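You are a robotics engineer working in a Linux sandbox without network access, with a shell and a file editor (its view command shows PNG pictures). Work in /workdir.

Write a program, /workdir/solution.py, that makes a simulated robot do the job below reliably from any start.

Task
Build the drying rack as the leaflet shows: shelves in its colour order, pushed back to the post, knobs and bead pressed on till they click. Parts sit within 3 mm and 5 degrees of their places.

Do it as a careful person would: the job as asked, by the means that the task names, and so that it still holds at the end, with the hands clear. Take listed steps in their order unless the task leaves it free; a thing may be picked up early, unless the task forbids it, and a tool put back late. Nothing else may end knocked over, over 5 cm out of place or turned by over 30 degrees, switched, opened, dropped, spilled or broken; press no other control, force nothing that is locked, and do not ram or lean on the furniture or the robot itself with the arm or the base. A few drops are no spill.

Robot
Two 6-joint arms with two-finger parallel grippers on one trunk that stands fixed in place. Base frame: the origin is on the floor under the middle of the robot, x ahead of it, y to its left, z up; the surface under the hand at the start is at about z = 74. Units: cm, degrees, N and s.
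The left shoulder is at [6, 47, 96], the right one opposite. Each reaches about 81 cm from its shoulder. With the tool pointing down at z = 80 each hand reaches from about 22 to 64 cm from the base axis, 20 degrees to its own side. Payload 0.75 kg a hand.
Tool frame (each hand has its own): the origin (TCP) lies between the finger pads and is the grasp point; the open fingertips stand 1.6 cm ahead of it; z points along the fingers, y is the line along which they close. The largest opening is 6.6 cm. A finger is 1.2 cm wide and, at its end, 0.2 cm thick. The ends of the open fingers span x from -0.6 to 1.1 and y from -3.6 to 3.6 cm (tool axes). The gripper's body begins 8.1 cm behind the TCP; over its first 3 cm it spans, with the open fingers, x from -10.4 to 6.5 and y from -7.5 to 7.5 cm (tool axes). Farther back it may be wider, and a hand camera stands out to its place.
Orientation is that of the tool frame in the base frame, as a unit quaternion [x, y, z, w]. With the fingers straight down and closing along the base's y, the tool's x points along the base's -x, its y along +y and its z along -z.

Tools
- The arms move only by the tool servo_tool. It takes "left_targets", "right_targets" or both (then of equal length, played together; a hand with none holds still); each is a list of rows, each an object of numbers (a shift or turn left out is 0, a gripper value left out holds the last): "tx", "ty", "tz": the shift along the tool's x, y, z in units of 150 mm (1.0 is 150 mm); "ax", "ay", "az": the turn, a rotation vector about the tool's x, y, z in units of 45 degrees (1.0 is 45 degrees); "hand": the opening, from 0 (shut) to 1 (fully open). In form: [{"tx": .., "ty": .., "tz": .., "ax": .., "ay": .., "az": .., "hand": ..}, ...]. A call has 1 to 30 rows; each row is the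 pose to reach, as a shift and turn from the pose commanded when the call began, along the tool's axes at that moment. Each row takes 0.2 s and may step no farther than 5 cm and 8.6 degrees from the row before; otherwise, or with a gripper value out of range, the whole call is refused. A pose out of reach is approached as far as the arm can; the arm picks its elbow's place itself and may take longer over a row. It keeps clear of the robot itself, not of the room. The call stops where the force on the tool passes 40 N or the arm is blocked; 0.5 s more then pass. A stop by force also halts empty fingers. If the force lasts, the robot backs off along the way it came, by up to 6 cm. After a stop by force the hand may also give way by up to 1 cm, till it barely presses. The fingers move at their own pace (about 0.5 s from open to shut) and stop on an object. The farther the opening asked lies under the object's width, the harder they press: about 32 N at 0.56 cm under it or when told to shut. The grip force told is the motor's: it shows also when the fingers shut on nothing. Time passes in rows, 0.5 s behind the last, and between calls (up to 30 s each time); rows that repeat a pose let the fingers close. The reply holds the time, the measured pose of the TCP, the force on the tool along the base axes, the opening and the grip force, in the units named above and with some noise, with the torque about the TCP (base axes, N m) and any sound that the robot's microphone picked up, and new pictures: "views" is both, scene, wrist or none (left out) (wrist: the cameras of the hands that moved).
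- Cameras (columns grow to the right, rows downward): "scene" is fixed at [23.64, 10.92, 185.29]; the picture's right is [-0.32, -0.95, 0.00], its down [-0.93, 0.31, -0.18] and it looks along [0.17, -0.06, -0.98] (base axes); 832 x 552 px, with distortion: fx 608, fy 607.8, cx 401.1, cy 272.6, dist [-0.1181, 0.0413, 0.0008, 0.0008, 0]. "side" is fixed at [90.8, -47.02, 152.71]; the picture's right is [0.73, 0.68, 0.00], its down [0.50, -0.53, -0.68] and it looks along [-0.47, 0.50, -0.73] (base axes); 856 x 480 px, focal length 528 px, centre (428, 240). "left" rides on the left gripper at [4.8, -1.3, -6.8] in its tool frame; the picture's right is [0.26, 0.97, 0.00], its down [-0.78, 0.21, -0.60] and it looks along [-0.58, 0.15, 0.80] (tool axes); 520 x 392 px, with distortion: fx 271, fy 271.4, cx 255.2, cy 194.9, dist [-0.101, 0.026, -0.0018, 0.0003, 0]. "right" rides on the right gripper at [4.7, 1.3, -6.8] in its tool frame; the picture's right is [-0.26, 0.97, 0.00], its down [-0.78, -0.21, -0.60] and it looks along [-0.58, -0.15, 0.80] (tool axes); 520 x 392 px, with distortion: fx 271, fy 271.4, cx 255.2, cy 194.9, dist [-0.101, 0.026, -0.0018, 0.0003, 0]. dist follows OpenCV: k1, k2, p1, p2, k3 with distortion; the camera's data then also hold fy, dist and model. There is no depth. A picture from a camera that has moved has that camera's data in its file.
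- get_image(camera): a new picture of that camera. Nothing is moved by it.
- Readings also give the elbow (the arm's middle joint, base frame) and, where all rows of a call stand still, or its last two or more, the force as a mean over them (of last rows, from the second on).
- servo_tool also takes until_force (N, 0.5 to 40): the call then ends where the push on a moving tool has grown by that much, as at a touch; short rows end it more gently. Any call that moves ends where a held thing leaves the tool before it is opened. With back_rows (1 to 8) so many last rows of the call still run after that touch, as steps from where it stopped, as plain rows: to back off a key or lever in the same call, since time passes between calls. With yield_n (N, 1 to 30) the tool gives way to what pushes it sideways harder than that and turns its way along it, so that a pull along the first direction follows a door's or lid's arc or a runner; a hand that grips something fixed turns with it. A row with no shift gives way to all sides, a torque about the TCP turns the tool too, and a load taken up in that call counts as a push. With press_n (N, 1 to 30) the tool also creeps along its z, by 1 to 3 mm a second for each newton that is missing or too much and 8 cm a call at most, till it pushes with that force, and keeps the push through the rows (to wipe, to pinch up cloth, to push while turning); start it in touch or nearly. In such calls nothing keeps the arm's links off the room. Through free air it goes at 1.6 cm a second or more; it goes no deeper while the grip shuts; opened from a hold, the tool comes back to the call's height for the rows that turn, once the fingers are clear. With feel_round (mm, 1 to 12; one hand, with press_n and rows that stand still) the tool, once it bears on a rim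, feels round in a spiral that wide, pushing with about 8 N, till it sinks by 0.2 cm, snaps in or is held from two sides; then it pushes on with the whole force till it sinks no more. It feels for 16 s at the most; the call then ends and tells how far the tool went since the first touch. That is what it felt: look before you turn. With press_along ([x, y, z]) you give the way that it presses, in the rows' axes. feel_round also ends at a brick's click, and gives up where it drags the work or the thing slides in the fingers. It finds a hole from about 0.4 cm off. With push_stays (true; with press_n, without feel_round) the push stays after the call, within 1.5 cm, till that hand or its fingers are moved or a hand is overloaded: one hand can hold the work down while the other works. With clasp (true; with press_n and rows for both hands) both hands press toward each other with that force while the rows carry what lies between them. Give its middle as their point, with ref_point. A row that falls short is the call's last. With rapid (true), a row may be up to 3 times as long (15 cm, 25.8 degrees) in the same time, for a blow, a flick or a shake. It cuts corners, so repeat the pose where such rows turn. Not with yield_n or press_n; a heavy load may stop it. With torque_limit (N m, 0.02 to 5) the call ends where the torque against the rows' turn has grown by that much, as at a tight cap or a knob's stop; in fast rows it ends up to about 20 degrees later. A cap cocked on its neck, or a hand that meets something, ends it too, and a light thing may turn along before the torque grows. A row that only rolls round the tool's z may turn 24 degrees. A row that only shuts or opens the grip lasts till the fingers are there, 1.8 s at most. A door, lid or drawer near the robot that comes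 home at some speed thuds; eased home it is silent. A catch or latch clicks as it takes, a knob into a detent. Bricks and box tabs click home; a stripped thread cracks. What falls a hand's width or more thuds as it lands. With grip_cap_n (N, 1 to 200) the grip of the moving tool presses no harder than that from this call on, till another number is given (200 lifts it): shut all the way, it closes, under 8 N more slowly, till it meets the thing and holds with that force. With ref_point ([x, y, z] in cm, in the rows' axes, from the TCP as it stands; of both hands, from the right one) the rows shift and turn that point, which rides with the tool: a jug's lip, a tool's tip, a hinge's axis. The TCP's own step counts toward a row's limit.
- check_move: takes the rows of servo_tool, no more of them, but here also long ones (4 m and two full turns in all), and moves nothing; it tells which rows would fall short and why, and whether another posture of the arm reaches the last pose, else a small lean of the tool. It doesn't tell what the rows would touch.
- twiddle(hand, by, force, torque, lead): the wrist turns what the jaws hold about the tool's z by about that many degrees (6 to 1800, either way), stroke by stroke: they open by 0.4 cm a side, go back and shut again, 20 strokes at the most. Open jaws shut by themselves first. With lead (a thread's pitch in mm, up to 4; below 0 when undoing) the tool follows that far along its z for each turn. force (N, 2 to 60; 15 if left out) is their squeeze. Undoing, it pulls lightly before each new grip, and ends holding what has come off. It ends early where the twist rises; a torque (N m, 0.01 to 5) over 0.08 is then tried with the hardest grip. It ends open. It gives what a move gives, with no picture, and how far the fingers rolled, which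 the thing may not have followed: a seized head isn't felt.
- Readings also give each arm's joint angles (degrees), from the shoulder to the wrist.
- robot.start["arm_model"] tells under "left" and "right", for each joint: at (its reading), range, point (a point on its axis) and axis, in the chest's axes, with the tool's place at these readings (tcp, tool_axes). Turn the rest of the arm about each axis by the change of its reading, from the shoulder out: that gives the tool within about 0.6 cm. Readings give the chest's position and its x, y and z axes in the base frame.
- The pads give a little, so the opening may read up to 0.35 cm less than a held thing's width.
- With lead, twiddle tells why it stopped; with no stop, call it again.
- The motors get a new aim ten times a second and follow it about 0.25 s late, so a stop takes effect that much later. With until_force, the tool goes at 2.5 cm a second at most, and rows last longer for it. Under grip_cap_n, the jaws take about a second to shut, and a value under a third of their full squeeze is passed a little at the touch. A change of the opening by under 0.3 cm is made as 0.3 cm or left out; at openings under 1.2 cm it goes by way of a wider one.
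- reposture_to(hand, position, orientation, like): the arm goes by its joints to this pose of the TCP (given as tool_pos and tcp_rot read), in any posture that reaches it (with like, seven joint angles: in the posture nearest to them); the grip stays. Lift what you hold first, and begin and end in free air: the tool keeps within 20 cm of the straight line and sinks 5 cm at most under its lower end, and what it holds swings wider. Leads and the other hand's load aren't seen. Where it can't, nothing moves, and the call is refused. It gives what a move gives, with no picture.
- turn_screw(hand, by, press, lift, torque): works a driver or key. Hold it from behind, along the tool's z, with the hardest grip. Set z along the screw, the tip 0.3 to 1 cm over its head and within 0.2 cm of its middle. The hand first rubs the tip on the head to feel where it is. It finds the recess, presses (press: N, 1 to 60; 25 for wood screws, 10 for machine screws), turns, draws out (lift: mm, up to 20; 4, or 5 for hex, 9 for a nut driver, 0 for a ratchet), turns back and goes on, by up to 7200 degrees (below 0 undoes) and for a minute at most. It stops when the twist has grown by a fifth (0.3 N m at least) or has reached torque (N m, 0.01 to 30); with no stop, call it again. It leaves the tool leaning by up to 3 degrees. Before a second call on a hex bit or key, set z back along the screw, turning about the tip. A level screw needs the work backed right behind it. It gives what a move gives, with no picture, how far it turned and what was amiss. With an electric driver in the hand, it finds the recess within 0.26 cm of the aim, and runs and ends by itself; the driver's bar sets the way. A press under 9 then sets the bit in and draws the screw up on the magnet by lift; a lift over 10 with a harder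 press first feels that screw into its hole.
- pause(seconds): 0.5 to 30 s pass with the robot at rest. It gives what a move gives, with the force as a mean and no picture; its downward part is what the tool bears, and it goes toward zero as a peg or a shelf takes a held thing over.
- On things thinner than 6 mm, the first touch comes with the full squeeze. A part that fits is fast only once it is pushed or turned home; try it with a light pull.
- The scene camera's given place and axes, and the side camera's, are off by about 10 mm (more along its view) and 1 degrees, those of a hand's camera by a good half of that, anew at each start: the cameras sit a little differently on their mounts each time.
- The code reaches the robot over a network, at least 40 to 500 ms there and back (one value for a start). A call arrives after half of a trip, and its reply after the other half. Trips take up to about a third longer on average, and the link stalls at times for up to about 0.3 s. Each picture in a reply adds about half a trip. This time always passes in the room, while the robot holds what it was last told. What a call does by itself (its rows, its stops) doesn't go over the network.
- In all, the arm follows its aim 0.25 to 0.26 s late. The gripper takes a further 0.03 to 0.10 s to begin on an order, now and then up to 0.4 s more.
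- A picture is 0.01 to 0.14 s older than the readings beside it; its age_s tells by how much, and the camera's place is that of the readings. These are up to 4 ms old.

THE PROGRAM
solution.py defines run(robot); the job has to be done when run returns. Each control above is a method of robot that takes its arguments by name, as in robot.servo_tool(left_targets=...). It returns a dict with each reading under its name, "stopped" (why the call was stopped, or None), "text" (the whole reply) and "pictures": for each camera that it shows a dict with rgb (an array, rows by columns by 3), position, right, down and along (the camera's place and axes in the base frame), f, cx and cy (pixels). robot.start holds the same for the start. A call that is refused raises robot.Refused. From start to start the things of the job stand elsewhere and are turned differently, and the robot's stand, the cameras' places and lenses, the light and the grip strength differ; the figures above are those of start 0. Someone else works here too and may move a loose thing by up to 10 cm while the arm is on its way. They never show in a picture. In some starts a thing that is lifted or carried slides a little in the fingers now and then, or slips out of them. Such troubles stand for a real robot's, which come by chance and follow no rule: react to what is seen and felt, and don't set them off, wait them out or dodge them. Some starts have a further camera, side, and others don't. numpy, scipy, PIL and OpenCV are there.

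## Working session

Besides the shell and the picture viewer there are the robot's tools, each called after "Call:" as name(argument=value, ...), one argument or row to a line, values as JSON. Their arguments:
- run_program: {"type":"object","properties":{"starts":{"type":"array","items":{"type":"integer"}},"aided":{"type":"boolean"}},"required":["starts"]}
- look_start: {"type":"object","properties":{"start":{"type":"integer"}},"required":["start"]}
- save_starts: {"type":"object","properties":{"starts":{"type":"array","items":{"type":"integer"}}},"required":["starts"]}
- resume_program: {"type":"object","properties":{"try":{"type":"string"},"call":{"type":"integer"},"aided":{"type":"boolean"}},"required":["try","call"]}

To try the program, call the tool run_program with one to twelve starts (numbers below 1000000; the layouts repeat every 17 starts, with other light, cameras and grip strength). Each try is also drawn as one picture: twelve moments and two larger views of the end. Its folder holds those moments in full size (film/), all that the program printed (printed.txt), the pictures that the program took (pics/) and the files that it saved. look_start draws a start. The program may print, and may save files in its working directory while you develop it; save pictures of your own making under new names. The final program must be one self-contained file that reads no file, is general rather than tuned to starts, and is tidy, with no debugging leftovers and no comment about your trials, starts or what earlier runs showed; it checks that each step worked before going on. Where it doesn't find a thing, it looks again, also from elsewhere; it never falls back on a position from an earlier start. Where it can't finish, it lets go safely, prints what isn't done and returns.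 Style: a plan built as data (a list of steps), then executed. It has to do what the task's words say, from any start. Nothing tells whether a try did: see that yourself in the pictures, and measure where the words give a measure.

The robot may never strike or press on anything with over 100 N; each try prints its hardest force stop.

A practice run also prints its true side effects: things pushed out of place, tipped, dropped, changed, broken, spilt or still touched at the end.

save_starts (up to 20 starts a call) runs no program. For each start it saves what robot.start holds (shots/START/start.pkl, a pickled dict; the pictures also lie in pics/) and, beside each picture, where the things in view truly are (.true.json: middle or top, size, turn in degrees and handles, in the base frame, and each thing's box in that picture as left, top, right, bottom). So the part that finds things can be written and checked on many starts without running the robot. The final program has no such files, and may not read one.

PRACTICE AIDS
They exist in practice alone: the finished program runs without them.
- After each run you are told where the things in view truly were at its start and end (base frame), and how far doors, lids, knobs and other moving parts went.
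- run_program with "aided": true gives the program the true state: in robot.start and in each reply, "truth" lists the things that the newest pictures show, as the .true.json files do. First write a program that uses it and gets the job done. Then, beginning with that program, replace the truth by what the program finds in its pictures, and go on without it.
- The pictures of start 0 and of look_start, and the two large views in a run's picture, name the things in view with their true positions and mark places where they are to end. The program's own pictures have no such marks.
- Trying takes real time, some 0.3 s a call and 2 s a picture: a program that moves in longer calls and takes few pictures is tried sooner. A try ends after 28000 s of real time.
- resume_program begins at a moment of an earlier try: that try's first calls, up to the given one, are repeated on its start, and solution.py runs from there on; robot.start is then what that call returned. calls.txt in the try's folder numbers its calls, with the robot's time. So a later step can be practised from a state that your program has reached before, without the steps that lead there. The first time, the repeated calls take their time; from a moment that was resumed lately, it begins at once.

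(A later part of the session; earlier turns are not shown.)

```bash
cd /workdir; cat src/c_hand.py src/d_view.py src/e_parts.py
```

```text
# ---------------------------------------------------------------- the hand

OPEN = 6.6
TIP = 1.6
CAMERA_MOUNT = {
    "left": pose([4.77, -1.27, -6.85], rot(np.array([-31.0, -23.97, 72.43]) * DEG)),
    "right": pose([4.79, 1.18, -6.88], rot(np.array([-25.55, -33.43, 100.75]) * DEG)),
}


def finger_point(way, back, edge, outer=0):
    """A point of a shut finger, so far back from its tip, on its -x (0) or +x (1) edge."""
    x = (-0.11 - 0.365 * back, 0.87 + 0.198 * back)[edge]
    return x, way * (0.102 * back + outer * (0.2 + 0.336 * back)), TIP - back


def finger_shape(way):
    wedge = Solid([finger_point(way, b, e, o) for b in (0, 8) for e in (0, 1) for o in (0, 1)], True)
    knuckle = Solid([(x, way * y, z) for x, z in ((1.6, -2.7), (2.3, -3.3), (2.65, -4.2), (2.65, -7), (0, -7))
                     for y in (0.6, 3.0)], True)
    shape = Shape([], lines=[(finger_point(way, 0.15, 0), finger_point(way, 5, 0)),
                             (finger_point(way, 0.15, 1, 1), finger_point(way, 3, 1, 1))]
                  + [(finger_point(way, 0, 0), finger_point(way, 0, 1))] * 2, blank=[wedge, knuckle])
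    return shape


FINGERS = {way: finger_shape(way) for way in (-1, 1)}


def finger_screens(mount, opening):
    """The fingers as they stand before a hand's camera."""
    return [(FINGERS[way], inv(mount) @ shift(y=way * opening / 2), 0.12) for way in (-1, 1)]


def finger_boxes(opening):
    spans = []
    for near, far in ((0, 0.4), (0.4, 0.9), (0.9, 1.6), (1.6, 2.6), (2.6, 3.8), (3.8, 5.0), (5.0, 7.0), (7.0, 8.8)):
        low, high = {7.0: (-2.8, 2.8), 8.8: (-2.2, 2.0)}.get(far, [finger_point(1, far, edge)[0] for edge in (0, 1)])
        inner, outer = finger_point(1, near, 0)[1], min(finger_point(1, far, 0, 1)[1], 2.9)
        spans += [(low, high, way * (opening / 2 + inner), way * (opening / 2 + outer), TIP - far, TIP - near)
                  for way in (-1, 1)]
    return Boxes.of(*spans)


HAND_BODY = Boxes.join([
    Boxes.of((-2.1, 1.6, -7.6, 7.6, -9.7, -7.0), (1.6, 6.5, -2.4, 2.4, -9.0, -6.6), (-4.2, 1.6, -2.6, 2.6, -13.3, -8.0),
             (-7.5, -4.0, -2.2, 2.2, -13.3, -11.2), (-3.8, 3.8, -3.8, 3.8, -22.5, -13.0), margin=0.4),
    Boxes.of((-2.2, 2.2, -2.2, 2.2, -1.2, 1.2), margin=0.4).at(shift(-8.8, 0, -11.2) @ turn(EY, 25 * DEG))])


def link_boxes(hand, postures):
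    """The upper arm and the forearm in each of the postures."""
    _, points, directions = chain(hand, np.array(postures))
    along, across = unit(points[:, 2:4] - points[:, 1:3]), directions[:, 1:3]
    axes = np.stack([np.cross(across, along), across, along], -1).reshape(-1, 3, 3)
    halves = np.tile([[4.5, 4.5, 18.5], [3.2, 3.5, 17.5]], (len(postures), 1))
    return Boxes((points[:, 2:4] + points[:, 1:3]).reshape(-1, 3) / 2, axes, halves, np.ones(len(axes)))
# ---------------------------------------------------------------- pictures


def camera_pose(picture):
    R = np.c_[picture["right"], picture["down"], picture["along"]]
    u, _, vt = np.linalg.svd(R)
    return pose(picture["position"], u @ vt)


def sample(image, uv):
    """Bilinear samples of an image at an array of pixel positions."""
    shape = uv.shape[:-1]
    uv = uv.reshape(shape[0], -1, 2).astype(np.float32)
    out = cv2.remap(image, uv, None, cv2.INTER_LINEAR, borderMode=cv2.BORDER_REPLICATE)
    return out.reshape(shape + image.shape[2:])


class View:
    """One picture: its lens, and how well lines at given places fit its edges."""

    BINS = 8

    def __init__(self, picture):
        self.rgb = np.asarray(picture["rgb"])
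        self.size = np.array(self.rgb.shape[1::-1])
        self.focal = np.array([picture["f"], picture.get("fy", picture["f"])])
        self.middle = np.array([picture["cx"], picture["cy"]]) + PIXEL_ORIGIN
        self.dist = np.array(picture.get("dist", np.zeros(5)), float)
        image = cv2.GaussianBlur(self.rgb.astype(np.float32), (0, 0), 0.7)
        self.image = image
        level = cv2.GaussianBlur(image.mean(2), (0, 0), 2.5)[..., None] + 25
        mix = np.array([[1, 1, 1], [2.4, -2.4, 0], [1.1, 1.1, -2.2]], np.float32) / 3
        colour = image @ mix.T
        self.slope = np.dstack([cv2.Scharr(colour, -1, 1, 0) / 32, cv2.Scharr(colour, -1, 0, 1) / 32])
        self.level = level[..., 0]
        self.maps = {}

    def project(self, P):
        """Pixels of points in the camera's frame."""
        k1, k2, p1, p2, k3 = self.dist
        z = np.maximum(P[..., 2], 0.05)
        x, y = P[..., 0] / z, P[..., 1] / z
        r2 = np.minimum(x * x + y * y, 4.0)
        k = 1 + r2 * (k1 + r2 * (k2 + r2 * k3))
        return np.stack([x * k + 2 * p1 * x * y + p2 * (r2 + 2 * x * x),
                         y * k + p1 * (r2 + 2 * y * y) + 2 * p2 * x * y], -1) * self.focal + self.middle

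    def rays(self, uv):
        """Directions in the camera's frame of pixels, scaled to a depth of 1."""
        uv = np.asarray(uv, float)
        P = np.ones(uv.shape[:-1] + (3,))
        P[..., :2] = (uv - self.middle) / self.focal
        for _ in range(8):
            P[..., :2] += (uv - self.project(P)) / self.focal
        return P

    def shows(self, P, border=3):
        uv = self.project(P)
        return (P[..., 2] > 1) & (uv > border).all(-1) & (uv < self.size - 1 - border).all(-1)

    def lines(self, P, tangents, pivot):
        """Pixels and normals of edge points, and how they move as their body is nudged about a pivot."""
        uv = self.project(P)
        D = np.stack([self.project(P + e * 1e-3) - uv for e in np.eye(3)], -1) * 1e3
        along = np.einsum("nij,nj->ni", D, tangents)
        normal = np.c_[-along[:, 1], along[:, 0]] / (np.linalg.norm(along, axis=1)[:, None] + 1e-9)
        J = np.concatenate([D, np.cross((P - pivot)[:, None], D)], 2)
        return uv, normal, J, np.linalg.norm(along, axis=1)

    def edge_map(self, blur):
        """For each direction, how near each pixel is to an edge that runs that way."""
        if blur not in self.maps:
            gx, gy = self.slope[..., :3], self.slope[..., 3:]
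            xx, xy, yy = [np.einsum("ijk,ijk->ij", a, b) for a, b in ((gx, gx), (gx, gy), (gy, gy))]
            size = cv2.sqrt(xx + yy) / self.level
            size = size * size / (size * size + WEAK_EDGE ** 2 * 2)
            angle = cv2.phase(xx - yy, 2 * xy)
            grow = cv2.getStructuringElement(cv2.MORPH_ELLIPSE, (2 * blur - 1, 2 * blur - 1))
            maps = []
            for k in range(self.BINS):
                m = size * np.maximum(np.cos(angle - np.float32(2 * np.pi * k / self.BINS)), 0) ** 2
                maps.append(cv2.GaussianBlur(cv2.dilate(m, grow), (0, 0), blur * 0.6))
            self.maps[blur] = np.array(maps)
        return self.maps[blur]

    def crossings(self, uv, normal, reach):
        """The edges met along each normal: their distances and strengths (0 to 1)."""
        steps = np.arange(-reach - 1, reach + 2)
        tangent = np.c_[normal[:, 1], -normal[:, 0]]
        grid = uv[:, None] + steps[None, :, None] * normal[:, None]
        slope = sum(sample(self.slope, grid + k * tangent[:, None]) for k in (-1.2, 0, 1.2)) / 3
        across = np.linalg.norm(slope[..., :3] * normal[:, None, :1] + slope[..., 3:] * normal[:, None, 1:], axis=2)
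        along = np.linalg.norm(slope[..., :3] * tangent[:, None, :1] + slope[..., 3:] * tangent[:, None, 1:], axis=2)
        a, b, c = across[:, :-2], across[:, 1:-1], across[:, 2:]
        peak = (b > a) & (b >= c)
        place = steps[1:-1] + np.where(peak, 0.5 * (a - c) / np.minimum(a - 2 * b + c, -1e-6), 0)
        size = np.maximum(b - 1.5 * along[:, 1:-1], 0) / sample(self.level, grid[:, 1:-1])
        strength = np.where(peak, size ** 2 / (size ** 2 + WEAK_EDGE ** 2), 0)
        best = np.argsort(-strength, axis=1)[:, :5]
        return np.take_along_axis(place, best, 1), np.take_along_axis(strength, best, 1)


PIXEL_ORIGIN = 0.0
WEAK_EDGE = 0.016


def visible_edges(view, shape, T, screens, spacing=4.0, limit=600):
    """The edge points of a shape at pose T (camera frame) that nothing hides, thinned out evenly.

    screens lists (shape, pose in the camera's frame, margin) of what may stand before it.
    """
    eye = inv(T)[:3, 3]
    points, tangents = shape.outline(eye)
    P = apply(T, points)
    index = np.flatnonzero(view.shows(P))
    if len(index):
        pixels = np.linalg.norm(view.project(P[index] + tangents[index] @ T[:3, :3].T * EDGE_STEP)
                                - view.project(P[index]), axis=1)
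        run = np.cumsum(pixels)
        spacing = max(min(spacing, run[-1] / 40), 1.0, run[-1] / (limit * 2.2))
        index = index[np.diff(np.floor(run / spacing), prepend=-1) > 0]
        index = index[~shape.hides(eye, points[index], -0.025)]
    for other, place, margin in screens:
        if len(index):
            back = inv(place)
            index = index[~other.hides(back[:3, 3], apply(back, P[index]), margin)]
    return points[index], tangents[index], index


@dataclass
class Match:
    """A shape fitted to a picture."""
    pose: np.ndarray
    information: np.ndarray
    support: float
    points: np.ndarray
    cost: float


def refine(view, points, tangents, T, prior, weight, widths):
    """Pull edge points onto the picture's edges; weight is the inverse covariance about the prior pose."""
    for width in widths:
        uv, normal, J, _ = view.lines(apply(T, points), tangents @ T[:3, :3].T, T[:3, 3])
        J = np.einsum("ni,nij->nj", normal, J)
        place, strength = view.crossings(uv, normal, int(2.5 * width + 1.5))
        start, d = offset(prior, T), np.zeros(6)
        noise = (0.3 ** 2 + 0.2 * width ** 2) * max(1.0, len(points) / 25)
        for _ in range(4):
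            near = strength * np.exp(-0.5 * ((place - (J @ d)[:, None]) / width) ** 2)
            share = near / (near.sum(1, keepdims=True) + 0.25)
            H = (J * share.sum(1)[:, None]).T @ J / noise
            d = np.linalg.solve(H + weight, J.T @ (share * place).sum(1) / noise - weight @ start)
        T = nudge(T, d)
    d = offset(prior, T)
    return Match(T, H, float(near.max(1).mean()), apply(T, points), float(d @ weight @ d))


def fit_shape(view, shape, prior, cov, screens=(), tries=5):
    """The pose of a shape in the camera's frame that fits the picture best, near a prior pose."""
    points, tangents, _ = visible_edges(view, shape, prior, screens)
    if len(points) < 12:
        return None
    weight = np.linalg.inv(cov)
    starts = search_poses(view, points, tangents, prior, cov, tries)
    found = [refine(view, points, tangents, T, prior, weight, (2.5, 1.6, 1.0)) for T in starts]
    best = max(found, key=lambda m: m.support - 0.004 * m.cost)
    points, tangents, _ = visible_edges(view, shape, best.pose, screens, 3.0)
    if len(points) < 12:
        return None
    return refine(view, points, tangents, best.pose, prior, weight, (1.2, 0.8, 0.8))


def search_poses(view, points, tangents, prior, cov, keep):
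    """A random search, ever narrower, for poses whose edges lie on the picture's."""
    rng = np.random.default_rng(1)
    pick = np.linspace(0, len(points) - 1, min(len(points), 130)).astype(int)
    P, tangents = apply(prior, points[pick]), tangents[pick] @ prior[:3, :3].T
    uv, normal, J, _ = view.lines(P, tangents, prior[:3, 3])
    root = np.linalg.cholesky(cov)
    _, spread, modes = np.linalg.svd(np.einsum("ni,nij->nj", normal, J) @ root / np.sqrt(len(P)), full_matrices=False)
    if spread[0] < 1.2:
        return [prior]
    modes = root @ modes.T
    bins = np.round(np.arctan2(normal[:, 1], normal[:, 0]) / np.pi * view.BINS).astype(int) % view.BINS
    J = (J @ modes).reshape(-1, 6).astype(np.float32)

    def score(z, blur):
        at = uv + (z.astype(np.float32) @ J.T).reshape(len(z), -1, 2)
        u, v = np.clip(np.round(at), 0, view.size - 1).astype(int).transpose(2, 0, 1)
        return view.edge_map(blur)[bins, v, u].mean(1) - 0.004 * (z * z).sum(1)

    def best_apart(z, value, count, apart):
        chosen = []
        for i in np.argsort(-value)[:400]:
            if len(chosen) < count and all(norm((z[i] - c) * spread) > apart for c in chosen):
                chosen.append(z[i])
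        return np.array(chosen)

    count = int(np.clip(60 * np.prod(np.maximum(spread / 2.5, 1)), 300, 9000))
    z = rng.normal(size=(count, 6)) * np.where(spread > 1, 1.3, 0)
    for blur, count, step in ((4, 4 * keep, 2.2), (2, 2 * keep, 1.0)) if spread[0] > 4 else ((2, 2 * keep, 1.0),):
        z = best_apart(z, score(z, blur), count, blur * 0.8)
        for _ in range(3):
            near = z[:, None] + rng.normal(size=(len(z), 30, 6)) * np.minimum(step / spread, 0.6)
            near[:, 0] = z
            z = near[np.arange(len(z)), score(near.reshape(-1, 6), blur).reshape(len(z), -1).argmax(1)]
    return [prior] + [nudge(prior, modes @ c) for c in best_apart(z, score(z, 2), keep, 1.5)]


def find_mount(hand, shots):
    """Where a hand's camera truly sits, from its fingers in pictures given as (view, opening)."""
    nominal = inv(CAMERA_MOUNT[hand])
    lever = np.eye(6)
    lever[:3, 3:] = -skew(nominal[:3, 3])
    cov = lever @ np.diag([0.5, 0.5, 0.6] + [0.35 * DEG] * 3) ** 2 @ lever.T
    weight = np.linalg.inv(cov)
    sets = []
    for view, opening in shots:
        points = np.concatenate([FINGERS[w].points + EY * w * opening / 2 for w in (-1, 1)])
        tangents = np.concatenate([FINGERS[w].tangents for w in (-1, 1)])
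        keep = view.shows(apply(nominal, points), 12)
        sets.append((view, points[keep], tangents[keep]))
    view, points, tangents = sets[0]
    starts = search_poses(view, points, tangents, nominal, cov, 10)
    found = [refine(view, points, tangents, T, nominal, weight, (3, 2, 1.2, 0.8)) for T in starts]

    def worth(m):
        uv, normal, _, _ = view.lines(apply(m.pose, points), tangents @ m.pose[:3, :3].T, m.pose[:3, 3])
        sides = [sample(view.image, (uv + k * normal)[None])[0].max(1) for k in (-3, 3)]
        return m.support - 0.004 * m.cost - np.mean(np.minimum(*sides) > 80)

    best = max(found, key=worth)
    T = best.pose
    for _ in range(2):
        total, pull = weight.copy(), weight @ offset(T, nominal)
        for view, points, tangents in sets:
            m = refine(view, points, tangents, T, T, weight, (1.5, 0.8, 0.8))
            total += m.information
            pull += (m.information + weight) @ offset(T, m.pose)
        T = nudge(T, np.linalg.solve(total, pull))
    return inv(T), best.support
# ------------------------------------------------------------------ the kit
# The rack's frame is that of its base: x to the right, y to the back, z up from the base's top.

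TABLE = 74.0
BOARD, BOARD_HALF = 0.6, (15.0, 16.5)
BASE = (8.8, 7.6, 2.0)
SLOT_X, SLOT_Y, POST_Y = 6.1, -0.8, 5.63
TENON, PANEL_TOP, EAR_HOLE, EAR_TOP = 1.6, 15.0, 18.2, 19.9
PLATE = 0.43
RAILS = [1.28 + 3.5 * level for level in range(4)]
POST = (0.595, 15.0)
POST_DEPTH = 1.8
ROD_HEAD, ROD_LENGTH, ROD_TIP = 1.7, 14.7, 1.0
SHELF_HALF, SHELF_HIGH, TONGUE_END, PEG_Y, PEG_TOP = 5.75, 0.82, -10.32, -8.84, 1.77
KNOB = (1.05, 0.9)
BEAD = (1.1, 1.0)


@dataclass
class Grip:
    """The tool's pose in a thing's frame, the width between the fingers, and how much it is disliked."""
    tool: np.ndarray
    width: float
    cost: float


@dataclass
class Kind:
    """What is known of a sort of thing: turns are the ways in which it is like itself, rests those in which it can lie."""
    shape: Shape
    boxes: Boxes
    grips: list = ()
    turns: list = (np.eye(4),)
    rests: list = (np.eye(4),)


def grips(point, across, way, width, tilts, cost=0.0, flips=(1, -1)):
    """Pinches whose fingertips reach a point along a way, tilted about the line between them."""
    found = []
    for tilt in tilts:
        tip = np.array(point, float) - np.multiply(way, 0.49 * abs(math.sin(tilt * DEG)))
        for flip in flips:
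            tool = frame(tip, rot(np.multiply(across, tilt * DEG)) @ way, np.multiply(across, flip))
            found.append(Grip(tool @ shift(-0.38, 0, -TIP), width, cost + (tilt / 45) ** 2))
    return found


SPINS = [turn(EZ, a * DEG) for a in range(0, 360, 15)]
LYING = turn(EX, 90 * DEG)
UPSIDE_DOWN = turn(EX, np.pi)
LEANING = shift(z=1.0) @ turn(EX, 58.6 * DEG)


def base_kind():
    x, y, high = BASE
    a, b, front, back = SLOT_X - 0.483, SLOT_X + 0.483, SLOT_Y - 3.04, SLOT_Y + 3.04
    spans = [(-x, x, -y, front, -high, 0), (-x, x, back, y, -high, 0), (-a, a, front, back, -high, 0),
             (b, x, front, back, -high, 0), (-x, -b, front, back, -high, 0)]
    shape = Shape([box(*s) for s in spans], rims=[((0, POST_Y, 0), EZ, 0.615)])
    walls = [g for side in (-1, 1)
             for g in grips((side * (b + x) / 2, SLOT_Y, -0.85), EX, -EZ, x - b, range(-45, 46, 15))]
    return Kind(shape, Boxes.of((-x, x, -y, y, -high, 0)), walls, rests=[shift(z=high)])


def panel_kind(inward):
    """A side panel whose rails lie toward +x (inward 1) or -x."""
    t, face = PLATE, inward * (PLATE + 0.8)
    ear = Solid([(a * (t - c), b * (1.6 - c), z) for a in (-1, 1) for b in (-1, 1)
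                 for c, z in ((0, PANEL_TOP), (0, EAR_TOP - 0.2), (0.18, EAR_TOP))])
    rails = [Solid([(x, y, top - down) for x in (inward * t, face)
                    for y, down in ((-5.5, 0.7), (-5.5, 0.3), (-4.85, 0), (5.5, 0), (5.5, 0.7))]) for top in RAILS]
    plate, tenon = (-t, t, -5.5, 5.5, 0, PANEL_TOP), (-t, t, -2.98, 2.98, -TENON, 0)
    foot = Solid([(a * (t - c), b * (2.98 - c), z) for a in (-1, 1) for b in (-1, 1)
                  for c, z in ((0, 0), (0, 0.2 - TENON), (0.18, -TENON))])
    shape = Shape([box(*plate), foot, ear] + rails, rims=[((x, 0, EAR_HOLE), EX, 0.58) for x in (-t, t)])
    boxes = Boxes.of(plate, tenon, (-t, t, -1.6, 1.6, PANEL_TOP, EAR_TOP),
                     *[(inward * t, face, -5.5, 5.5, top - 0.7, top) for top in RAILS])
    return Kind(shape, boxes, grips((0, 0, EAR_HOLE - 1.9), EX, -EZ, 2 * t, range(-50, 51, 10)),
                rests=[shift(z=t) @ turn(EY, -inward * 90 * DEG)])


def post_kind():
    r, length = POST
    pinches = [g for deep, cost in ((2.4, 0.0), (1.2, 0.5))
               for g in grips((0, 0, length - deep), EX, -EZ, 2 * r, range(0, 57, 8), cost)]
    return Kind(Shape([drum(r, 0, length, bevel=0.1)]), Boxes.of((-r, r, -r, r, 0, length)), pinches, SPINS,
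                [shift(z=r) @ LYING])


def yoke_kind():
    a, b, h = SLOT_X - 0.5, SLOT_X + 0.5, PLATE
    spans = [(-8, 8, -2.6, -1.64, -h, h), (-8, 8, 1.64, 2.6, -h, h), (-a, a, -1.64, 1.64, -h, h),
             (b, 8, -1.64, 1.64, -h, h), (-8, -b, -1.64, 1.64, -h, h)]
    pinches = [g for x in (0, 4) for deep, cost in ((0.25, 0.0), (-0.14, 0.8))
               for g in grips((x, 0, -h - deep), EY, -EZ, 5.2, range(-40, 41, 10), cost + 0.2 * x)]
    return Kind(Shape([box(*s) for s in spans]), Boxes.of((-8, 8, -2.6, 2.6, -h, h)), pinches,
                [np.eye(4), turn(EZ, np.pi), UPSIDE_DOWN, turn(EY, np.pi)], [shift(z=h)])


def rod_kind():
    """The rod lies along z, with the underside of its head at the origin."""
    shape = Shape([drum(1.095, -ROD_HEAD, 0, bevel=0.2), drum(0.495, 0, ROD_LENGTH - ROD_TIP),
                   drum(0.376, ROD_LENGTH - ROD_TIP, ROD_LENGTH, bevel=0.1)])
    boxes = Boxes.of((-1, 1, -1, 1, -ROD_HEAD, 0), (-0.47, 0.47, -0.47, 0.47, 0, ROD_LENGTH))
    return Kind(shape, boxes, grips((0, -0.7, -0.85), EX, -EY, 2.11, range(-50, 11, 10), flips=(1,)), SPINS,
                [shift(z=1.1) @ turn(EX, 92.5 * DEG)])


def shelf_kind():
    w, l, h = 5.555, SHELF_HALF, SHELF_HIGH
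    inner = l - 0.94
    back = Solid([(a * (w - dx), l - dy, z) for a in (-1, 1) for z in (0, h)
                  for dx, dy in ((0, 0.94), (0, 0.475), (0.41, 0))])
    outline = [(1.69, -l)] + [(0.94 + 0.75 * math.cos(a), TONGUE_END + 0.75 - 0.75 * math.sin(a))
                              for a in np.arange(4) * np.pi / 6]
    solids = [box(-w, w, -l, -inner, 0, h), back, box(-w, 0.97 - w, -inner, inner, 0, h),
              box(w - 0.97, w, -inner, inner, 0, h), drum(0.39, h, PEG_TOP, 0, PEG_Y),
              Solid([(a * x, y, z) for x, y in outline for a in (-1, 1) for z in (0, h)])]
    solids += [box(k * 1.71 - 0.54, k * 1.71 + 0.54, -inner, inner, 0, 0.33) for k in range(-2, 3)]
    boxes = Boxes.of((-w, w, -l, l, 0, h), (-1.69, 1.69, TONGUE_END, -l, 0, h),
                     (-0.39, 0.39, PEG_Y - 0.39, PEG_Y + 0.39, h, PEG_TOP))
    pinches = [g for y, cost in ((-8.8, 0.0), (-7.5, 0.1))
               for g in grips((0, y, 0.12), EX, -EZ, 3.38, (-16, -8, 0, 4, 8, 12, 16, 24, 32), cost)]
    return Kind(Shape(solids), boxes, pinches)


def knob_kind():
    """The knob stands along z with its hole below."""
    r, h = KNOB
    pinches = (grips((0, 0, 0.4 - h), EX, -EZ, 2 * r, (0, 10, 20, 30, 40, 48))
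               + grips((0, 0, h - 0.4), EX, EZ, 2 * r, (40, 50)))
    return Kind(Shape([drum(r, -h, h, bevel=0.2)]), Boxes.of((-r, r, -r, r, -h, h)), pinches, SPINS,
                [shift(z=h), shift(z=r) @ LYING, shift(z=h) @ UPSIDE_DOWN])


def bead_kind():
    """The bead's hole opens toward -z."""
    r, h = BEAD
    return Kind(Shape([drum(r, -h, h, bevel=0.2)], rims=[((0, 0, -h), EZ, 0.5)]), Boxes.of((-r, r, -r, r, -h, h)),
                grips((0, -0.42, 0.1), EX, -EY, 2 * r, (-45, 0, 20, 30, 38, 45)), SPINS,
                [shift(z=r) @ LYING, shift(z=h), shift(z=h) @ UPSIDE_DOWN])


def board_kind(side):
    """A board that the kit is laid out on, with the holders of its parts."""
    (w, l), x = BOARD_HALF, -12.5 * side
    span = (-w, w, -l, l, 0, BOARD)
    holders = [(x - 1.6, x + 1.6, 5.2, 14.8, 0, 2.2)] + {
        1: [(10, 13, 5, 8, 0, 2.0), (-0.5, 0.5, 11.3, 14.9, 0, 2.0), (6.5, 7.5, 11.3, 14.9, 0, 2.0)],
        -1: [(-5.2, -4.2, 10.4, 15.2, 0, 1.5), (0.2, 1.2, 10.4, 15.2, 0, 1.5), (-12.4, -10.6, 4.8, 7.4, 0, 0.95)]}[side]
    return Kind(Shape([box(*span)]), Boxes.of(span, *holders))


def leaflet_kind():
    """The leaflet leans on its stand, with the middle of its lower edge over the origin."""
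    corners = apply(LEANING, [(-21, 0, 0), (21, 0, 0), (21, 29.7, 0), (-21, 29.7, 0)])
    shape = Shape([], lines=zip(corners, np.roll(corners, 1, 0)), blank=[Solid([*corners, *corners + EY * 0.2])])
    return Kind(shape, Boxes.join([Boxes.of((-21, 21, 0, 29.7, -3, 0), margin=1.0).at(LEANING), Boxes.of((-21, 21, 9, 20, 0, 16))]))


TINTS = {"blue": (-0.35, 0.44), "green": (-0.55, -0.5), "yellow": (0.2, -0.95), "red": (0.97, -0.08), "bead": (0.29, 0.56),
         "base": (0.28, -0.37), "rod": (0.28, -0.37), "post": (0.24, -0.35), "panel": (0.2, -0.33), "yoke": (0.03, -0.05),
         "board": (-0.03, -0.06), "table": (0.16, -0.29)}
COLOURS = ("blue", "green", "yellow", "red")
BOARDS = ("left board", "right board")
HOLDERS = {"left panel": ("left board", shift(-12.5, 10, BOARD + TENON)), "post": ("left board", shift(11.5, 6.5, BOARD)),
           "rod": ("left board", frame((-3.32, 13.1, 2.1), EX, EZ)), "right panel": ("right board", shift(12.5, 10, BOARD + TENON)),
           "yoke": ("right board", shift(-2, 12.8, 2.03)), "bead": ("right board", frame((-11.5, 6.1, 1.7), EX, EZ))}
SHELF_KIND, KNOB_KIND = shelf_kind(), knob_kind()
KINDS = {"base": base_kind(), "left panel": panel_kind(1), "right panel": panel_kind(-1), "post": post_kind(),
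         "yoke": yoke_kind(), "rod": rod_kind(), "bead": bead_kind(),
         "left board": board_kind(1), "right board": board_kind(-1), "leaflet": leaflet_kind(),
         **{c + " shelf": SHELF_KIND for c in COLOURS}, **{c + " knob": KNOB_KIND for c in COLOURS}}
```

```bash
cd /workdir; cat src/f_belief.py src/g_space.py src/h_arms.py
```

```text
# ------------------------------------------------------------ what is where


def spread(cm, degrees):
    """Covariance of a pose from its standard deviations, each one number or three."""
    return np.diag(np.r_[np.ones(3) * cm, np.ones(3) * degrees * DEG] ** 2)


def twice(R):
    return np.kron(np.eye(2), R)


def lever(arm):
    """How the nudge of a frame shows at a point that rides with it, so far from its origin."""
    L = np.eye(6)
    L[:3, 3:] = -skew(arm)
    return L


class Belief:
    """A Kalman filter over the errors of both arms and the poses of cameras and things.

    Each camera and thing is a frame whose pose is kept relative to its parent: the room (None),
    a hand or another thing.
    """

    JOINT_ERRORS = np.array([1.0, 1.3, 1.5, 1.8, 2.0, 1.8, 0.4]) * DEG
    BUILD_ERRORS = np.r_[[0.1] * 3, [0.3 * DEG] * 2, [0.2] * 3]
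    DRIFT = np.r_[[0.06] * 3, [0.17 * DEG] * 3]

    def __init__(self):
        self.cov = np.zeros((0, 0))
        self.slots, self.local, self.parent, self.errors, self.joints, self.seen_from = {}, {}, {}, {}, {}, {}
        for hand in SIDE:
            sigma = np.r_[self.JOINT_ERRORS, self.BUILD_ERRORS, self.DRIFT]
            self.errors[hand] = np.zeros(len(sigma))
            self.reserve(hand, np.diag(sigma ** 2))

    def reserve(self, name, cov):
        if name not in self.slots:
            self.slots[name] = slice(len(self.cov), len(self.cov) + len(cov))
            self.cov = np.pad(self.cov, (0, len(cov)))
        slot = self.slots[name]
        self.cov[slot], self.cov[:, slot] = 0, 0
        self.cov[slot, slot] = cov

    def put(self, name, T, cov, parent=None):
        self.reserve(name, cov)
        self.local[name], self.parent[name] = T, parent
        self.seen_from[name] = {}

    def loosen(self, name, cov):
        """Allow for the thing having moved; cov is along its parent's axes."""
        self.cov[self.slots[name], self.slots[name]] += cov

    def fade(self, slot, kept, cov):
        """Let passing errors, whose covariance in the long run is cov, keep only a share of what they were."""
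        self.cov[slot] *= kept
        self.cov[:, slot] *= kept
        self.cov[slot, slot] += cov * (1 - kept * kept)

    def arm_moved(self, hand, q):
        """Take new joint readings; what the model of the errors leaves out fades with the way gone."""
        if hand in self.joints:
            kept = math.exp(-(norm((q - self.joints[hand]) * [1.5, 1.5, 1, 0.6, 0.8, 0.5]) / 0.9))
            stop = self.slots[hand].stop
            self.errors[hand][-6:] *= kept
            self.fade(slice(stop - 6, stop), kept, np.diag(self.DRIFT ** 2))
        self.joints[hand] = q

    def likeness(self, name, camera, cov):
        """The frame in which a camera sees a thing: a little off, by cov, and much alike from one place."""
        key, eye = name + " to the " + camera, self.pose(camera, name)[:3, 3]
        places = self.seen_from.setdefault(name, {})
        if camera not in places:
            self.put(key, np.eye(4), cov, name)
        kept = math.exp(-4 * norm(eye - places.get(camera, eye)) / norm(eye))
        self.fade(self.slots[key], kept, cov)
        self.local[key], places[camera] = blend(np.eye(4), self.local[key], kept), eye
        return key

    def error_terms(self, hand, q):
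        """How the errors turn the joints, and how the rest of them nudge the tool."""
        by_joint = np.c_[np.eye(6), np.eye(6)[2] * (math.sin(q[1] + q[2]) * 2 - 1.5)]
        T, rest = forward(hand, q), np.zeros((6, 14))
        rest[:3, :3], rest[3:, 3:5], rest[:3, 5:8], rest[:, 8:] = T[:3, :3], T[:3, :2], np.eye(3), np.eye(6)
        return by_joint, rest

    def reading_for(self, hand, T, near):
        """The joint readings at which the tool truly is at T, or None if it cannot get there."""
        by_joint, rest = self.error_terms(hand, near)
        errors = self.errors[hand]
        q = inverse(hand, nudge(T, -rest @ errors[7:]), near)
        return None if q is None else q - by_joint @ errors[:7]

    def world(self, name):
        """The pose of a frame in the room, and its change with each number of the filter."""
        J = np.zeros((6, len(self.cov)))
        if name is None:
            return np.eye(4), J
        if name in SIDE:
            by_joint, rest = self.error_terms(name, self.joints[name])
            q = self.joints[name] + by_joint @ self.errors[name][:7]
            J[:, self.slots[name]] = np.c_[jacobian(name, q) @ by_joint, rest]
            return nudge(forward(name, q), rest @ self.errors[name][7:]), J
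        P, J = self.world(self.parent[name])
        T = P @ self.local[name]
        J = lever(T[:3, 3] - P[:3, 3]) @ J
        J[:, self.slots[name]] += twice(P[:3, :3])
        return T, J

    def relative(self, origin, name):
        (A, JA), (B, JB) = self.world(origin), self.world(name)
        return inv(A) @ B, twice(A[:3, :3].T) @ (JB - lever(B[:3, 3] - A[:3, 3]) @ JA)

    def pose(self, name, origin=None):
        return self.relative(origin, name)[0]

    def doubt(self, name, origin=None):
        J = self.relative(origin, name)[1]
        return J @ self.cov @ J.T

    def attach(self, name, parent):
        """From now on the thing rides with another parent."""
        T, J = self.relative(parent, name)
        self.cov[self.slots[name]] = J @ self.cov
        self.cov[:, self.slots[name]] = self.cov @ J.T
        self.local[name], self.parent[name] = T, parent

    def learn(self, origin, name, information, pull):
        """Take a measurement of a relative pose: pull is its information times its offset from the belief."""
        J = self.relative(origin, name)[1]
        link = J @ self.cov
        gain = link.T @ np.linalg.inv(np.eye(6) + information @ link @ J.T)
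        self.cov -= gain @ information @ link
        self.cov = (self.cov + self.cov.T) / 2
        change = gain @ pull
        for key, slot in self.slots.items():
            if key in SIDE:
                self.errors[key] += change[slot]
            else:
                self.local[key] = nudge(self.local[key], change[slot])

    def assume(self, origin, name, T, cov):
        """Take it that the thing lies at T, as nearly as cov tells."""
        information = np.linalg.inv(cov)
        self.learn(origin, name, information, information @ offset(self.pose(name, origin), T))

    def rides(self, name, other):
        """Whether the frame is the other one or rides with it."""
        return name == other or (name in self.parent and self.rides(self.parent[name], other))

    def holder(self, name):
        """The hand that the thing rides with, if any."""
        return next((hand for hand in SIDE if self.rides(name, hand)), None)
# ------------------------------------------------------- room for the arms

PLATFORM = 83.6
FURNITURE = Boxes.join([Boxes.of((18, 110, -90, 90, 60, TABLE)),
                        Boxes.of((-40, 18, -75, 75, 60, PLATFORM), margin=1.3),
                        Boxes.of((-22, -8, -6, 6, 83, 190), margin=1.0)])
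POSTURE_LOW = np.array([-120, -70, 22, -168, 10, -171]) * DEG
POSTURE_HIGH = np.array([120, 67, 168, 168, 120, 171]) * DEG
SAFE_GAP = 2.0


def postures_for(hand, poses):
    """Joint angles for tool poses, and whether they keep well within the joints' ranges."""
    q, reached = solve(hand, np.asarray(poses))
    return q, reached & ((q > POSTURE_LOW) & (q < POSTURE_HIGH)).all(-1)


def posture(hand, T):
    q, good = postures_for(hand, T)
    return q if good else None


def line_postures(hand, poses):
    """The postures for lines of tool poses, and whether each can be had, following on those before it."""
    q, good = postures_for(hand, poses)
    good[..., 1:] &= np.abs(np.diff(q, axis=-2)).max(-1) < 2.0
    return q, np.logical_and.accumulate(good, -1)


def strain(q):
    """How awkward postures are: nearly stretched, near a limit or with the wrist nearly straight."""
    slack = np.minimum(q - POSTURE_LOW, POSTURE_HIGH - q) / (np.array([20, 12, 28, 60, 25, 15]) * DEG)
    return np.maximum(1 - slack, 0) ** 2 @ [1, 1, 3, 1, 2, 1.5] + 0.15 * q[..., 3] ** 2


def arm_boxes(hand, q, opening):
    T = forward(hand, q)
    return Boxes.join([finger_boxes(opening).at(T), HAND_BODY.at(T), link_boxes(hand, [q])])


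class Space:
    """What one arm has to keep clear of.

    The fingers may touch the things in touch; load is what rides with the tool, as boxes in its frame.
    """

    def __init__(self, hand, opening, obstacles, touch=(), load=None):
        self.hand, self.fingers, self.load = hand, finger_boxes(opening), load
        self.obstacles = Boxes.join(obstacles)
        self.all = Boxes.join([self.obstacles, *touch])

    def rooms(self, postures):
        """For each posture, how much room is left to the fingers, the hand's body, the links and the load."""
        poses = forward(self.hand, np.array(postures))
        sets = [(self.fingers.at(poses), self.obstacles), (HAND_BODY.at(poses), self.all),
                (link_boxes(self.hand, postures), self.all)]
        if self.load is not None:
            sets.append((self.load.at(poses), self.all))
        return np.array([boxes.room(others).reshape(len(poses), -1).min(1) for boxes, others in sets])

    def room(self, postures):
        return self.rooms(postures).min(0)

    def route(self, start, goal):
        """Postures from start to goal, such that the straight joint moves between them are clear."""
        rng = np.random.default_rng(0)
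        nodes = [start, goal] + [q for end in (start, goal) for q in self.ways_out(end)]
        ends = self.room([start, goal]) - 0.15
        for least, gain, more in ((SAFE_GAP, 0.12, 0), (SAFE_GAP, 0.12, 25), (1.4, 0.05, 25), (0.8, 0, 40)):
            for _ in range(more):
                q = start + (goal - start) * rng.uniform() + rng.normal(size=6) * [0.4, 0.3, 0.3, 0.3, 0.3, 0.5]
                nodes.append(np.clip(q - [0, 0.3, 0, 0, 0, 0], POSTURE_LOW, POSTURE_HIGH))
            free = nodes[:2] + [q for q, room in zip(nodes[2:], self.room(nodes[2:])) if room >= least]

            def clear(i, j):
                size = joint_way(free[i], free[j])
                t = np.linspace(0, 1, int(size / 2.0) + 3)
                need = np.full(len(t), least)
                for node, way in ((i, t), (j, 1 - t)):
                    if node < 2:
                        need = np.minimum(need, ends[node] + gain * size * way)
                return (self.room(free[i] + t[:, None] * (free[j] - free[i])) >= need).all()

            path = shortest_path(joint_way(np.array(free)[:, None], np.array(free)) + 8, clear)
            if path:
                return [free[i] for i in path]
        return None

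    def ways_out(self, q):
        """Postures above, behind and nearer to the shoulder than the given one."""
        T = forward(self.hand, q)
        inward, back = unit((shoulder(self.hand) - T[:3, 3]) * [1, 1, 0]), -T[:3, 2]
        steps = [EZ * 4, EZ * 10, EZ * 18 + inward * 5, back * 3, back * 7, back * 4 + EZ * 3, inward * 8 + EZ * 3,
                 inward * 3 + EZ * 4, inward * 16 + EZ * 12]
        found, good = postures_for(self.hand, moved(T, steps))
        raised = [np.clip(q + np.array([0, -a, a * b, 0, a * (1 - b), 0]) * DEG, POSTURE_LOW, POSTURE_HIGH)
                  for a, b in ((6, 0), (18, 0), (40, 0.4))]
        return list(found[good]) + raised


def joint_way(a, b):
    """About how far the hand goes between two postures."""
    return np.linalg.norm((a - b) * [50, 50, 42, 22, 24, 15], axis=-1)


def shortest_path(lengths, clear=lambda i, j: True):
    """The shortest chain of nodes from the first to the second whose links are clear, tested as needed."""
    lengths, tested = np.array(lengths, float), set()
    while True:
        far, before = dijkstra(lengths, indices=0, return_predecessors=True)
        if not np.isfinite(far[1]):
            return None
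        path = [1]
        while path[0]:
            path.insert(0, before[path[0]])
        for i, j in zip(path, path[1:]):
            if (i, j) not in tested:
                tested.add((i, j))
                if not clear(i, j):
                    lengths[i, j] = lengths[j, i] = np.inf
                    break
        else:
            return path
# ------------------------------------------------------------ moving the arms

STIFFNESS = np.array([130.0, 210.0, 220.0, 80.0, 120.0, 20.0]) * 100
PLAY = np.array([0.11, 1.05, 0.33, 0.12, 0.14, 0.14]) * DEG
JITTER = np.array([0.06, 0.08, 0.12, 0.11, 0.14, 0.14]) * DEG
LOCK = 1.4 * DEG
FINGERTIP = np.array([0.38, 0, TIP])


class Trouble(Exception):
    """A step did not go as it should; it may be tried again."""


class Lead:
    """How far one arm's command is ahead of its joints.

    Friction holds a joint until the command leads it by its play. Lead and play are learnt from each free move.
    """

    def __init__(self):
        self.now, self.play = np.zeros(6), PLAY.copy()
        self.cov = np.zeros((6, 2, 2))
        self.cov[:, 1, 1] = (0.2 * PLAY) ** 2
        self.forget()

    def forget(self):
        self.now = np.zeros(6)
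        self.cov[:, 0, 0], self.cov[:, 0, 1], self.cov[:, 1, 0] = (0.7 * DEG) ** 2, 0, 0

    def commands(self, q, targets, take_up):
        """The commands that take the joints through the targets, and the way each joint goes last."""
        lead, way, commands = np.clip(self.now, -1.4 * self.play, 1.4 * self.play), np.zeros(6), []
        if all(abs(target[1] - q[1]) < 0.012 * DEG for target in targets):
            lead[1] = np.clip(lead[1], -0.3 * DEG, 0.3 * DEG)
        for target in targets:
            moves = np.abs(target - q) > 0.012 * DEG
            way = np.where(moves, np.sign(target - q), way)
            before, lead = lead, np.where(moves, way * self.play, lead)
            if take_up and abs(lead[1] - before[1]) > 0.8 * DEG:
                commands.append(q + before + 0.85 * (lead - before))
            q = np.where(moves, target, q)
            commands.append(q + lead)
        return commands, way

    def learn(self, way, travel):
        self.cov[:, 0, 0] += (0.02 * DEG) ** 2 + (0.008 * norm(travel)) ** 2
        self.cov[:, 1, 1] += (min(0.1 * norm(travel), 0.12) * PLAY) ** 2
        for j in np.flatnonzero(way):
            row = np.array([1.0, -way[j]])
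            error = way[j] * self.play[j] - self.now[j]
            variance = row @ self.cov[j] @ row + JITTER[j] ** 2 * (1 + 20 * norm(travel))
            gain = self.cov[j] @ row / max(variance, error ** 2 / 6)
            change = gain * error
            self.cov[j] -= np.outer(gain, row @ self.cov[j])
            self.now[j] += change[0]
            self.play[j] = np.clip(self.play[j] + change[1], 0.5 * PLAY[j], 1.6 * PLAY[j])


class Arms:
    """Both arms, told where the tool is truly to be."""

    def __init__(self, robot, belief):
        self.robot, self.belief = robot, belief
        self.lead = {hand: Lead() for hand in SIDE}
        self.opening, self.clicks = {}, 0
        self.read(robot.start)

    def listen(self, reply):
        self.clicks += any(sound in str(reply.get("heard", "")) for sound in ("snap", "click"))

    def read(self, reply):
        self.reply = reply
        self.listen(reply)
        for hand in SIDE:
            self.read_tool(hand, tool_of(reply, hand), joints_of(reply, hand))
            self.opening[hand] = reply[hand + "_grip_width"]
        return reply

    def read_tool(self, hand, T, rough):
        q = inverse(hand, T, rough)
        q = rough if q is None or np.abs(q - rough).max() > 1.5 * DEG else q
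        if hand in self.belief.joints:
            self.lead[hand].now -= q - self.belief.joints[hand]
        self.belief.arm_moved(hand, q)

    def tool(self, hand):
        return self.belief.pose(hand)

    def posture(self, hand):
        q = inverse(hand, self.tool(hand), self.belief.joints[hand])
        return self.belief.joints[hand] if q is None else q

    def play(self, targets, openings=None, free=True, hold=1):
        """Take the joints of one or both arms through target readings in one call, then hold for some rows."""
        arguments, rapid, ways = {}, False, {}
        before = dict(self.belief.joints)
        for hand, path in targets.items():
            lead = self.lead[hand]
            commands, ways[hand] = lead.commands(before[hand], path, len(targets) == 1 and len(path) < 14)
            commands += commands[-1:] * hold
            poses = [forward(hand, q) for q in [before[hand] + lead.now] + commands]
            rapid |= any(cm > 4.9 or angle > 8.4 * DEG for cm, angle in map(gap, poses, poses[1:]))
            steps = [inv(poses[0]) @ T for T in poses[1:]]
            rows = [dict(zip(("tx", "ty", "tz", "ax", "ay", "az"), map(float, np.r_[D[:3, 3] / 15, w / (45 * DEG)])))
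                    for D, w in zip(steps, unwrapped_turns(steps))]
            if openings and openings.get(hand) is not None:
                rows[0]["hand"] = float(np.clip(openings[hand] / OPEN, 0, 1))
            arguments[hand + "_targets"] = rows
            lead.now = commands[-1] - before[hand]
        if rapid:
            arguments["rapid"] = True
        try:
            reply = self.read(self.robot.servo_tool(**arguments))
        except self.robot.Refused as refusal:
            for hand in targets:
                self.lead[hand].forget()
            raise Trouble("the move was refused: %s" % refusal) from refusal
        hindered = reply["stopped"] or next((reply[key] for key in reply if "out of reach" in key), None)
        for hand in targets:
            if hindered:
                self.lead[hand].forget()
            elif free:
                self.lead[hand].learn(ways[hand], np.abs(self.belief.joints[hand] - before[hand]))
        if hindered:
            raise Trouble("the move was hindered: %s" % hindered)
        return reply

    def reading(self, hand, T, near):
        q = self.belief.reading_for(hand, T, near)
        if q is None or (q < JOINT_LOW).any() or (q > JOINT_HIGH).any():
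            raise Trouble("out of the %s arm's reach" % hand)
        return q

    def readings(self, hand, poses, point=None, axis=None):
        """The joint readings for tool poses.

        If only a point of the tool has to be exact, or an axis through it, the tool rather leans
        a little than stir the stiff shoulder.
        """
        found = [self.belief.joints[hand]]
        for T in poses:
            found.append(self.reading(hand, T, found[-1]))
        turns = [found[0][1] - q[1] for q in found[1:]]
        if point is not None and np.abs(turns).max() < LOCK:
            weights = np.eye(6)
            weights[3:, 3:] = 4 * np.eye(3) if axis is None else 8 * np.eye(3) - 7 * np.outer(axis, axis)
            for q, T, back in zip(found[1:], poses, turns):
                J = weights @ lever(T[:3, :3] @ point) @ jacobian(hand, q)
                q += np.insert(np.linalg.lstsq(np.delete(J, 1, 1), -J[:, 1] * back, rcond=None)[0], 1, back)
        return found[1:]

    def follow(self, hand, postures, opening=None, pace=1.0):
        """Go through postures by straight joint moves, easing into and out of each."""
        path = []
        for a, b in zip(postures, postures[1:]):
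            poses = forward(hand, np.linspace(a, b, 7))
            cm, angle = 6 * np.max(list(map(gap, poses, poses[1:])), axis=0)
            count = int(max(cm / 5.0, angle / (11 * DEG), np.abs(b - a).max() / (12 * DEG)) / pace) + 2
            t = np.arange(1, count + 1) / count
            path += [a + (b - a) * k for k in t - 0.08 * np.sin(2 * np.pi * t)]
        path = [self.reading(hand, forward(hand, q), q) for q in path]
        self.run(hand, path, opening, hold=2)

    def run(self, hand, path, opening=None, free=True, hold=1):
        """Play target readings, in as many calls as they need."""
        parts = np.array_split(np.array(path), (len(path) - 1) // 27 + 1)
        for k, part in enumerate(parts):
            last = k == len(parts) - 1
            self.play({hand: list(part)}, {hand: opening}, free and last, hold * last)

    def line(self, hand, goal, step=2.0, opening=None, free=True, point=None):
        """Take the tool straight to a pose, so many cm a row."""
        start = self.tool(hand)
        cm, angle = gap(start, goal)
        count = int(max(cm / step, angle / (6 * DEG))) + 1
        poses = [blend(start, goal, (k + 1) / count) for k in range(count)]
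        self.run(hand, self.readings(hand, poses, point), opening, free)

    def miss(self, hand, goal, point):
        """How far a point that rides with the tool is from where it would be at the goal."""
        return apply(goal, point) - apply(self.tool(hand), point)

    def settle(self, hand, goal, point, way, within, tries=3):
        """Correct the tool in free air until a point that rides with it lies on a line along a way."""
        for _ in range(tries):
            miss = self.miss(hand, goal, point)
            if norm(miss - 0.75 * way * (way @ miss)) < within:
                break
            self.line(hand, moved(goal, way * min(0.1, max(0.0, -way @ miss))), point=point)

    @staticmethod
    def strained(hand, q, point, force):
        """How far the joints' aims have to lead for a point of the tool to press with a force."""
        arm = forward(hand, q)[:3, :3] @ np.asarray(point, float)
        return jacobian(hand, q).T @ np.r_[force, np.cross(arm, force)] / STIFFNESS

    def grip(self, hand, opening):
        """Open or shut the fingers, and tell where they have stopped."""
        row = {"hand": float(np.clip(opening / OPEN, 0, 1))}
        self.read(self.robot.servo_tool(**{hand + "_targets": [row]}))
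        return self.opening[hand]


def unwrapped_turns(steps):
    """Rotation vectors of the steps, each as near as may be to the one before."""
    last = np.zeros(3)
    for D in steps:
        w = rotvec(D[:3, :3])
        other = w * (1 - 2 * np.pi / max(norm(w), 1e-9))
        last = w if norm(w - last) <= norm(other - last) else other
        yield last
```

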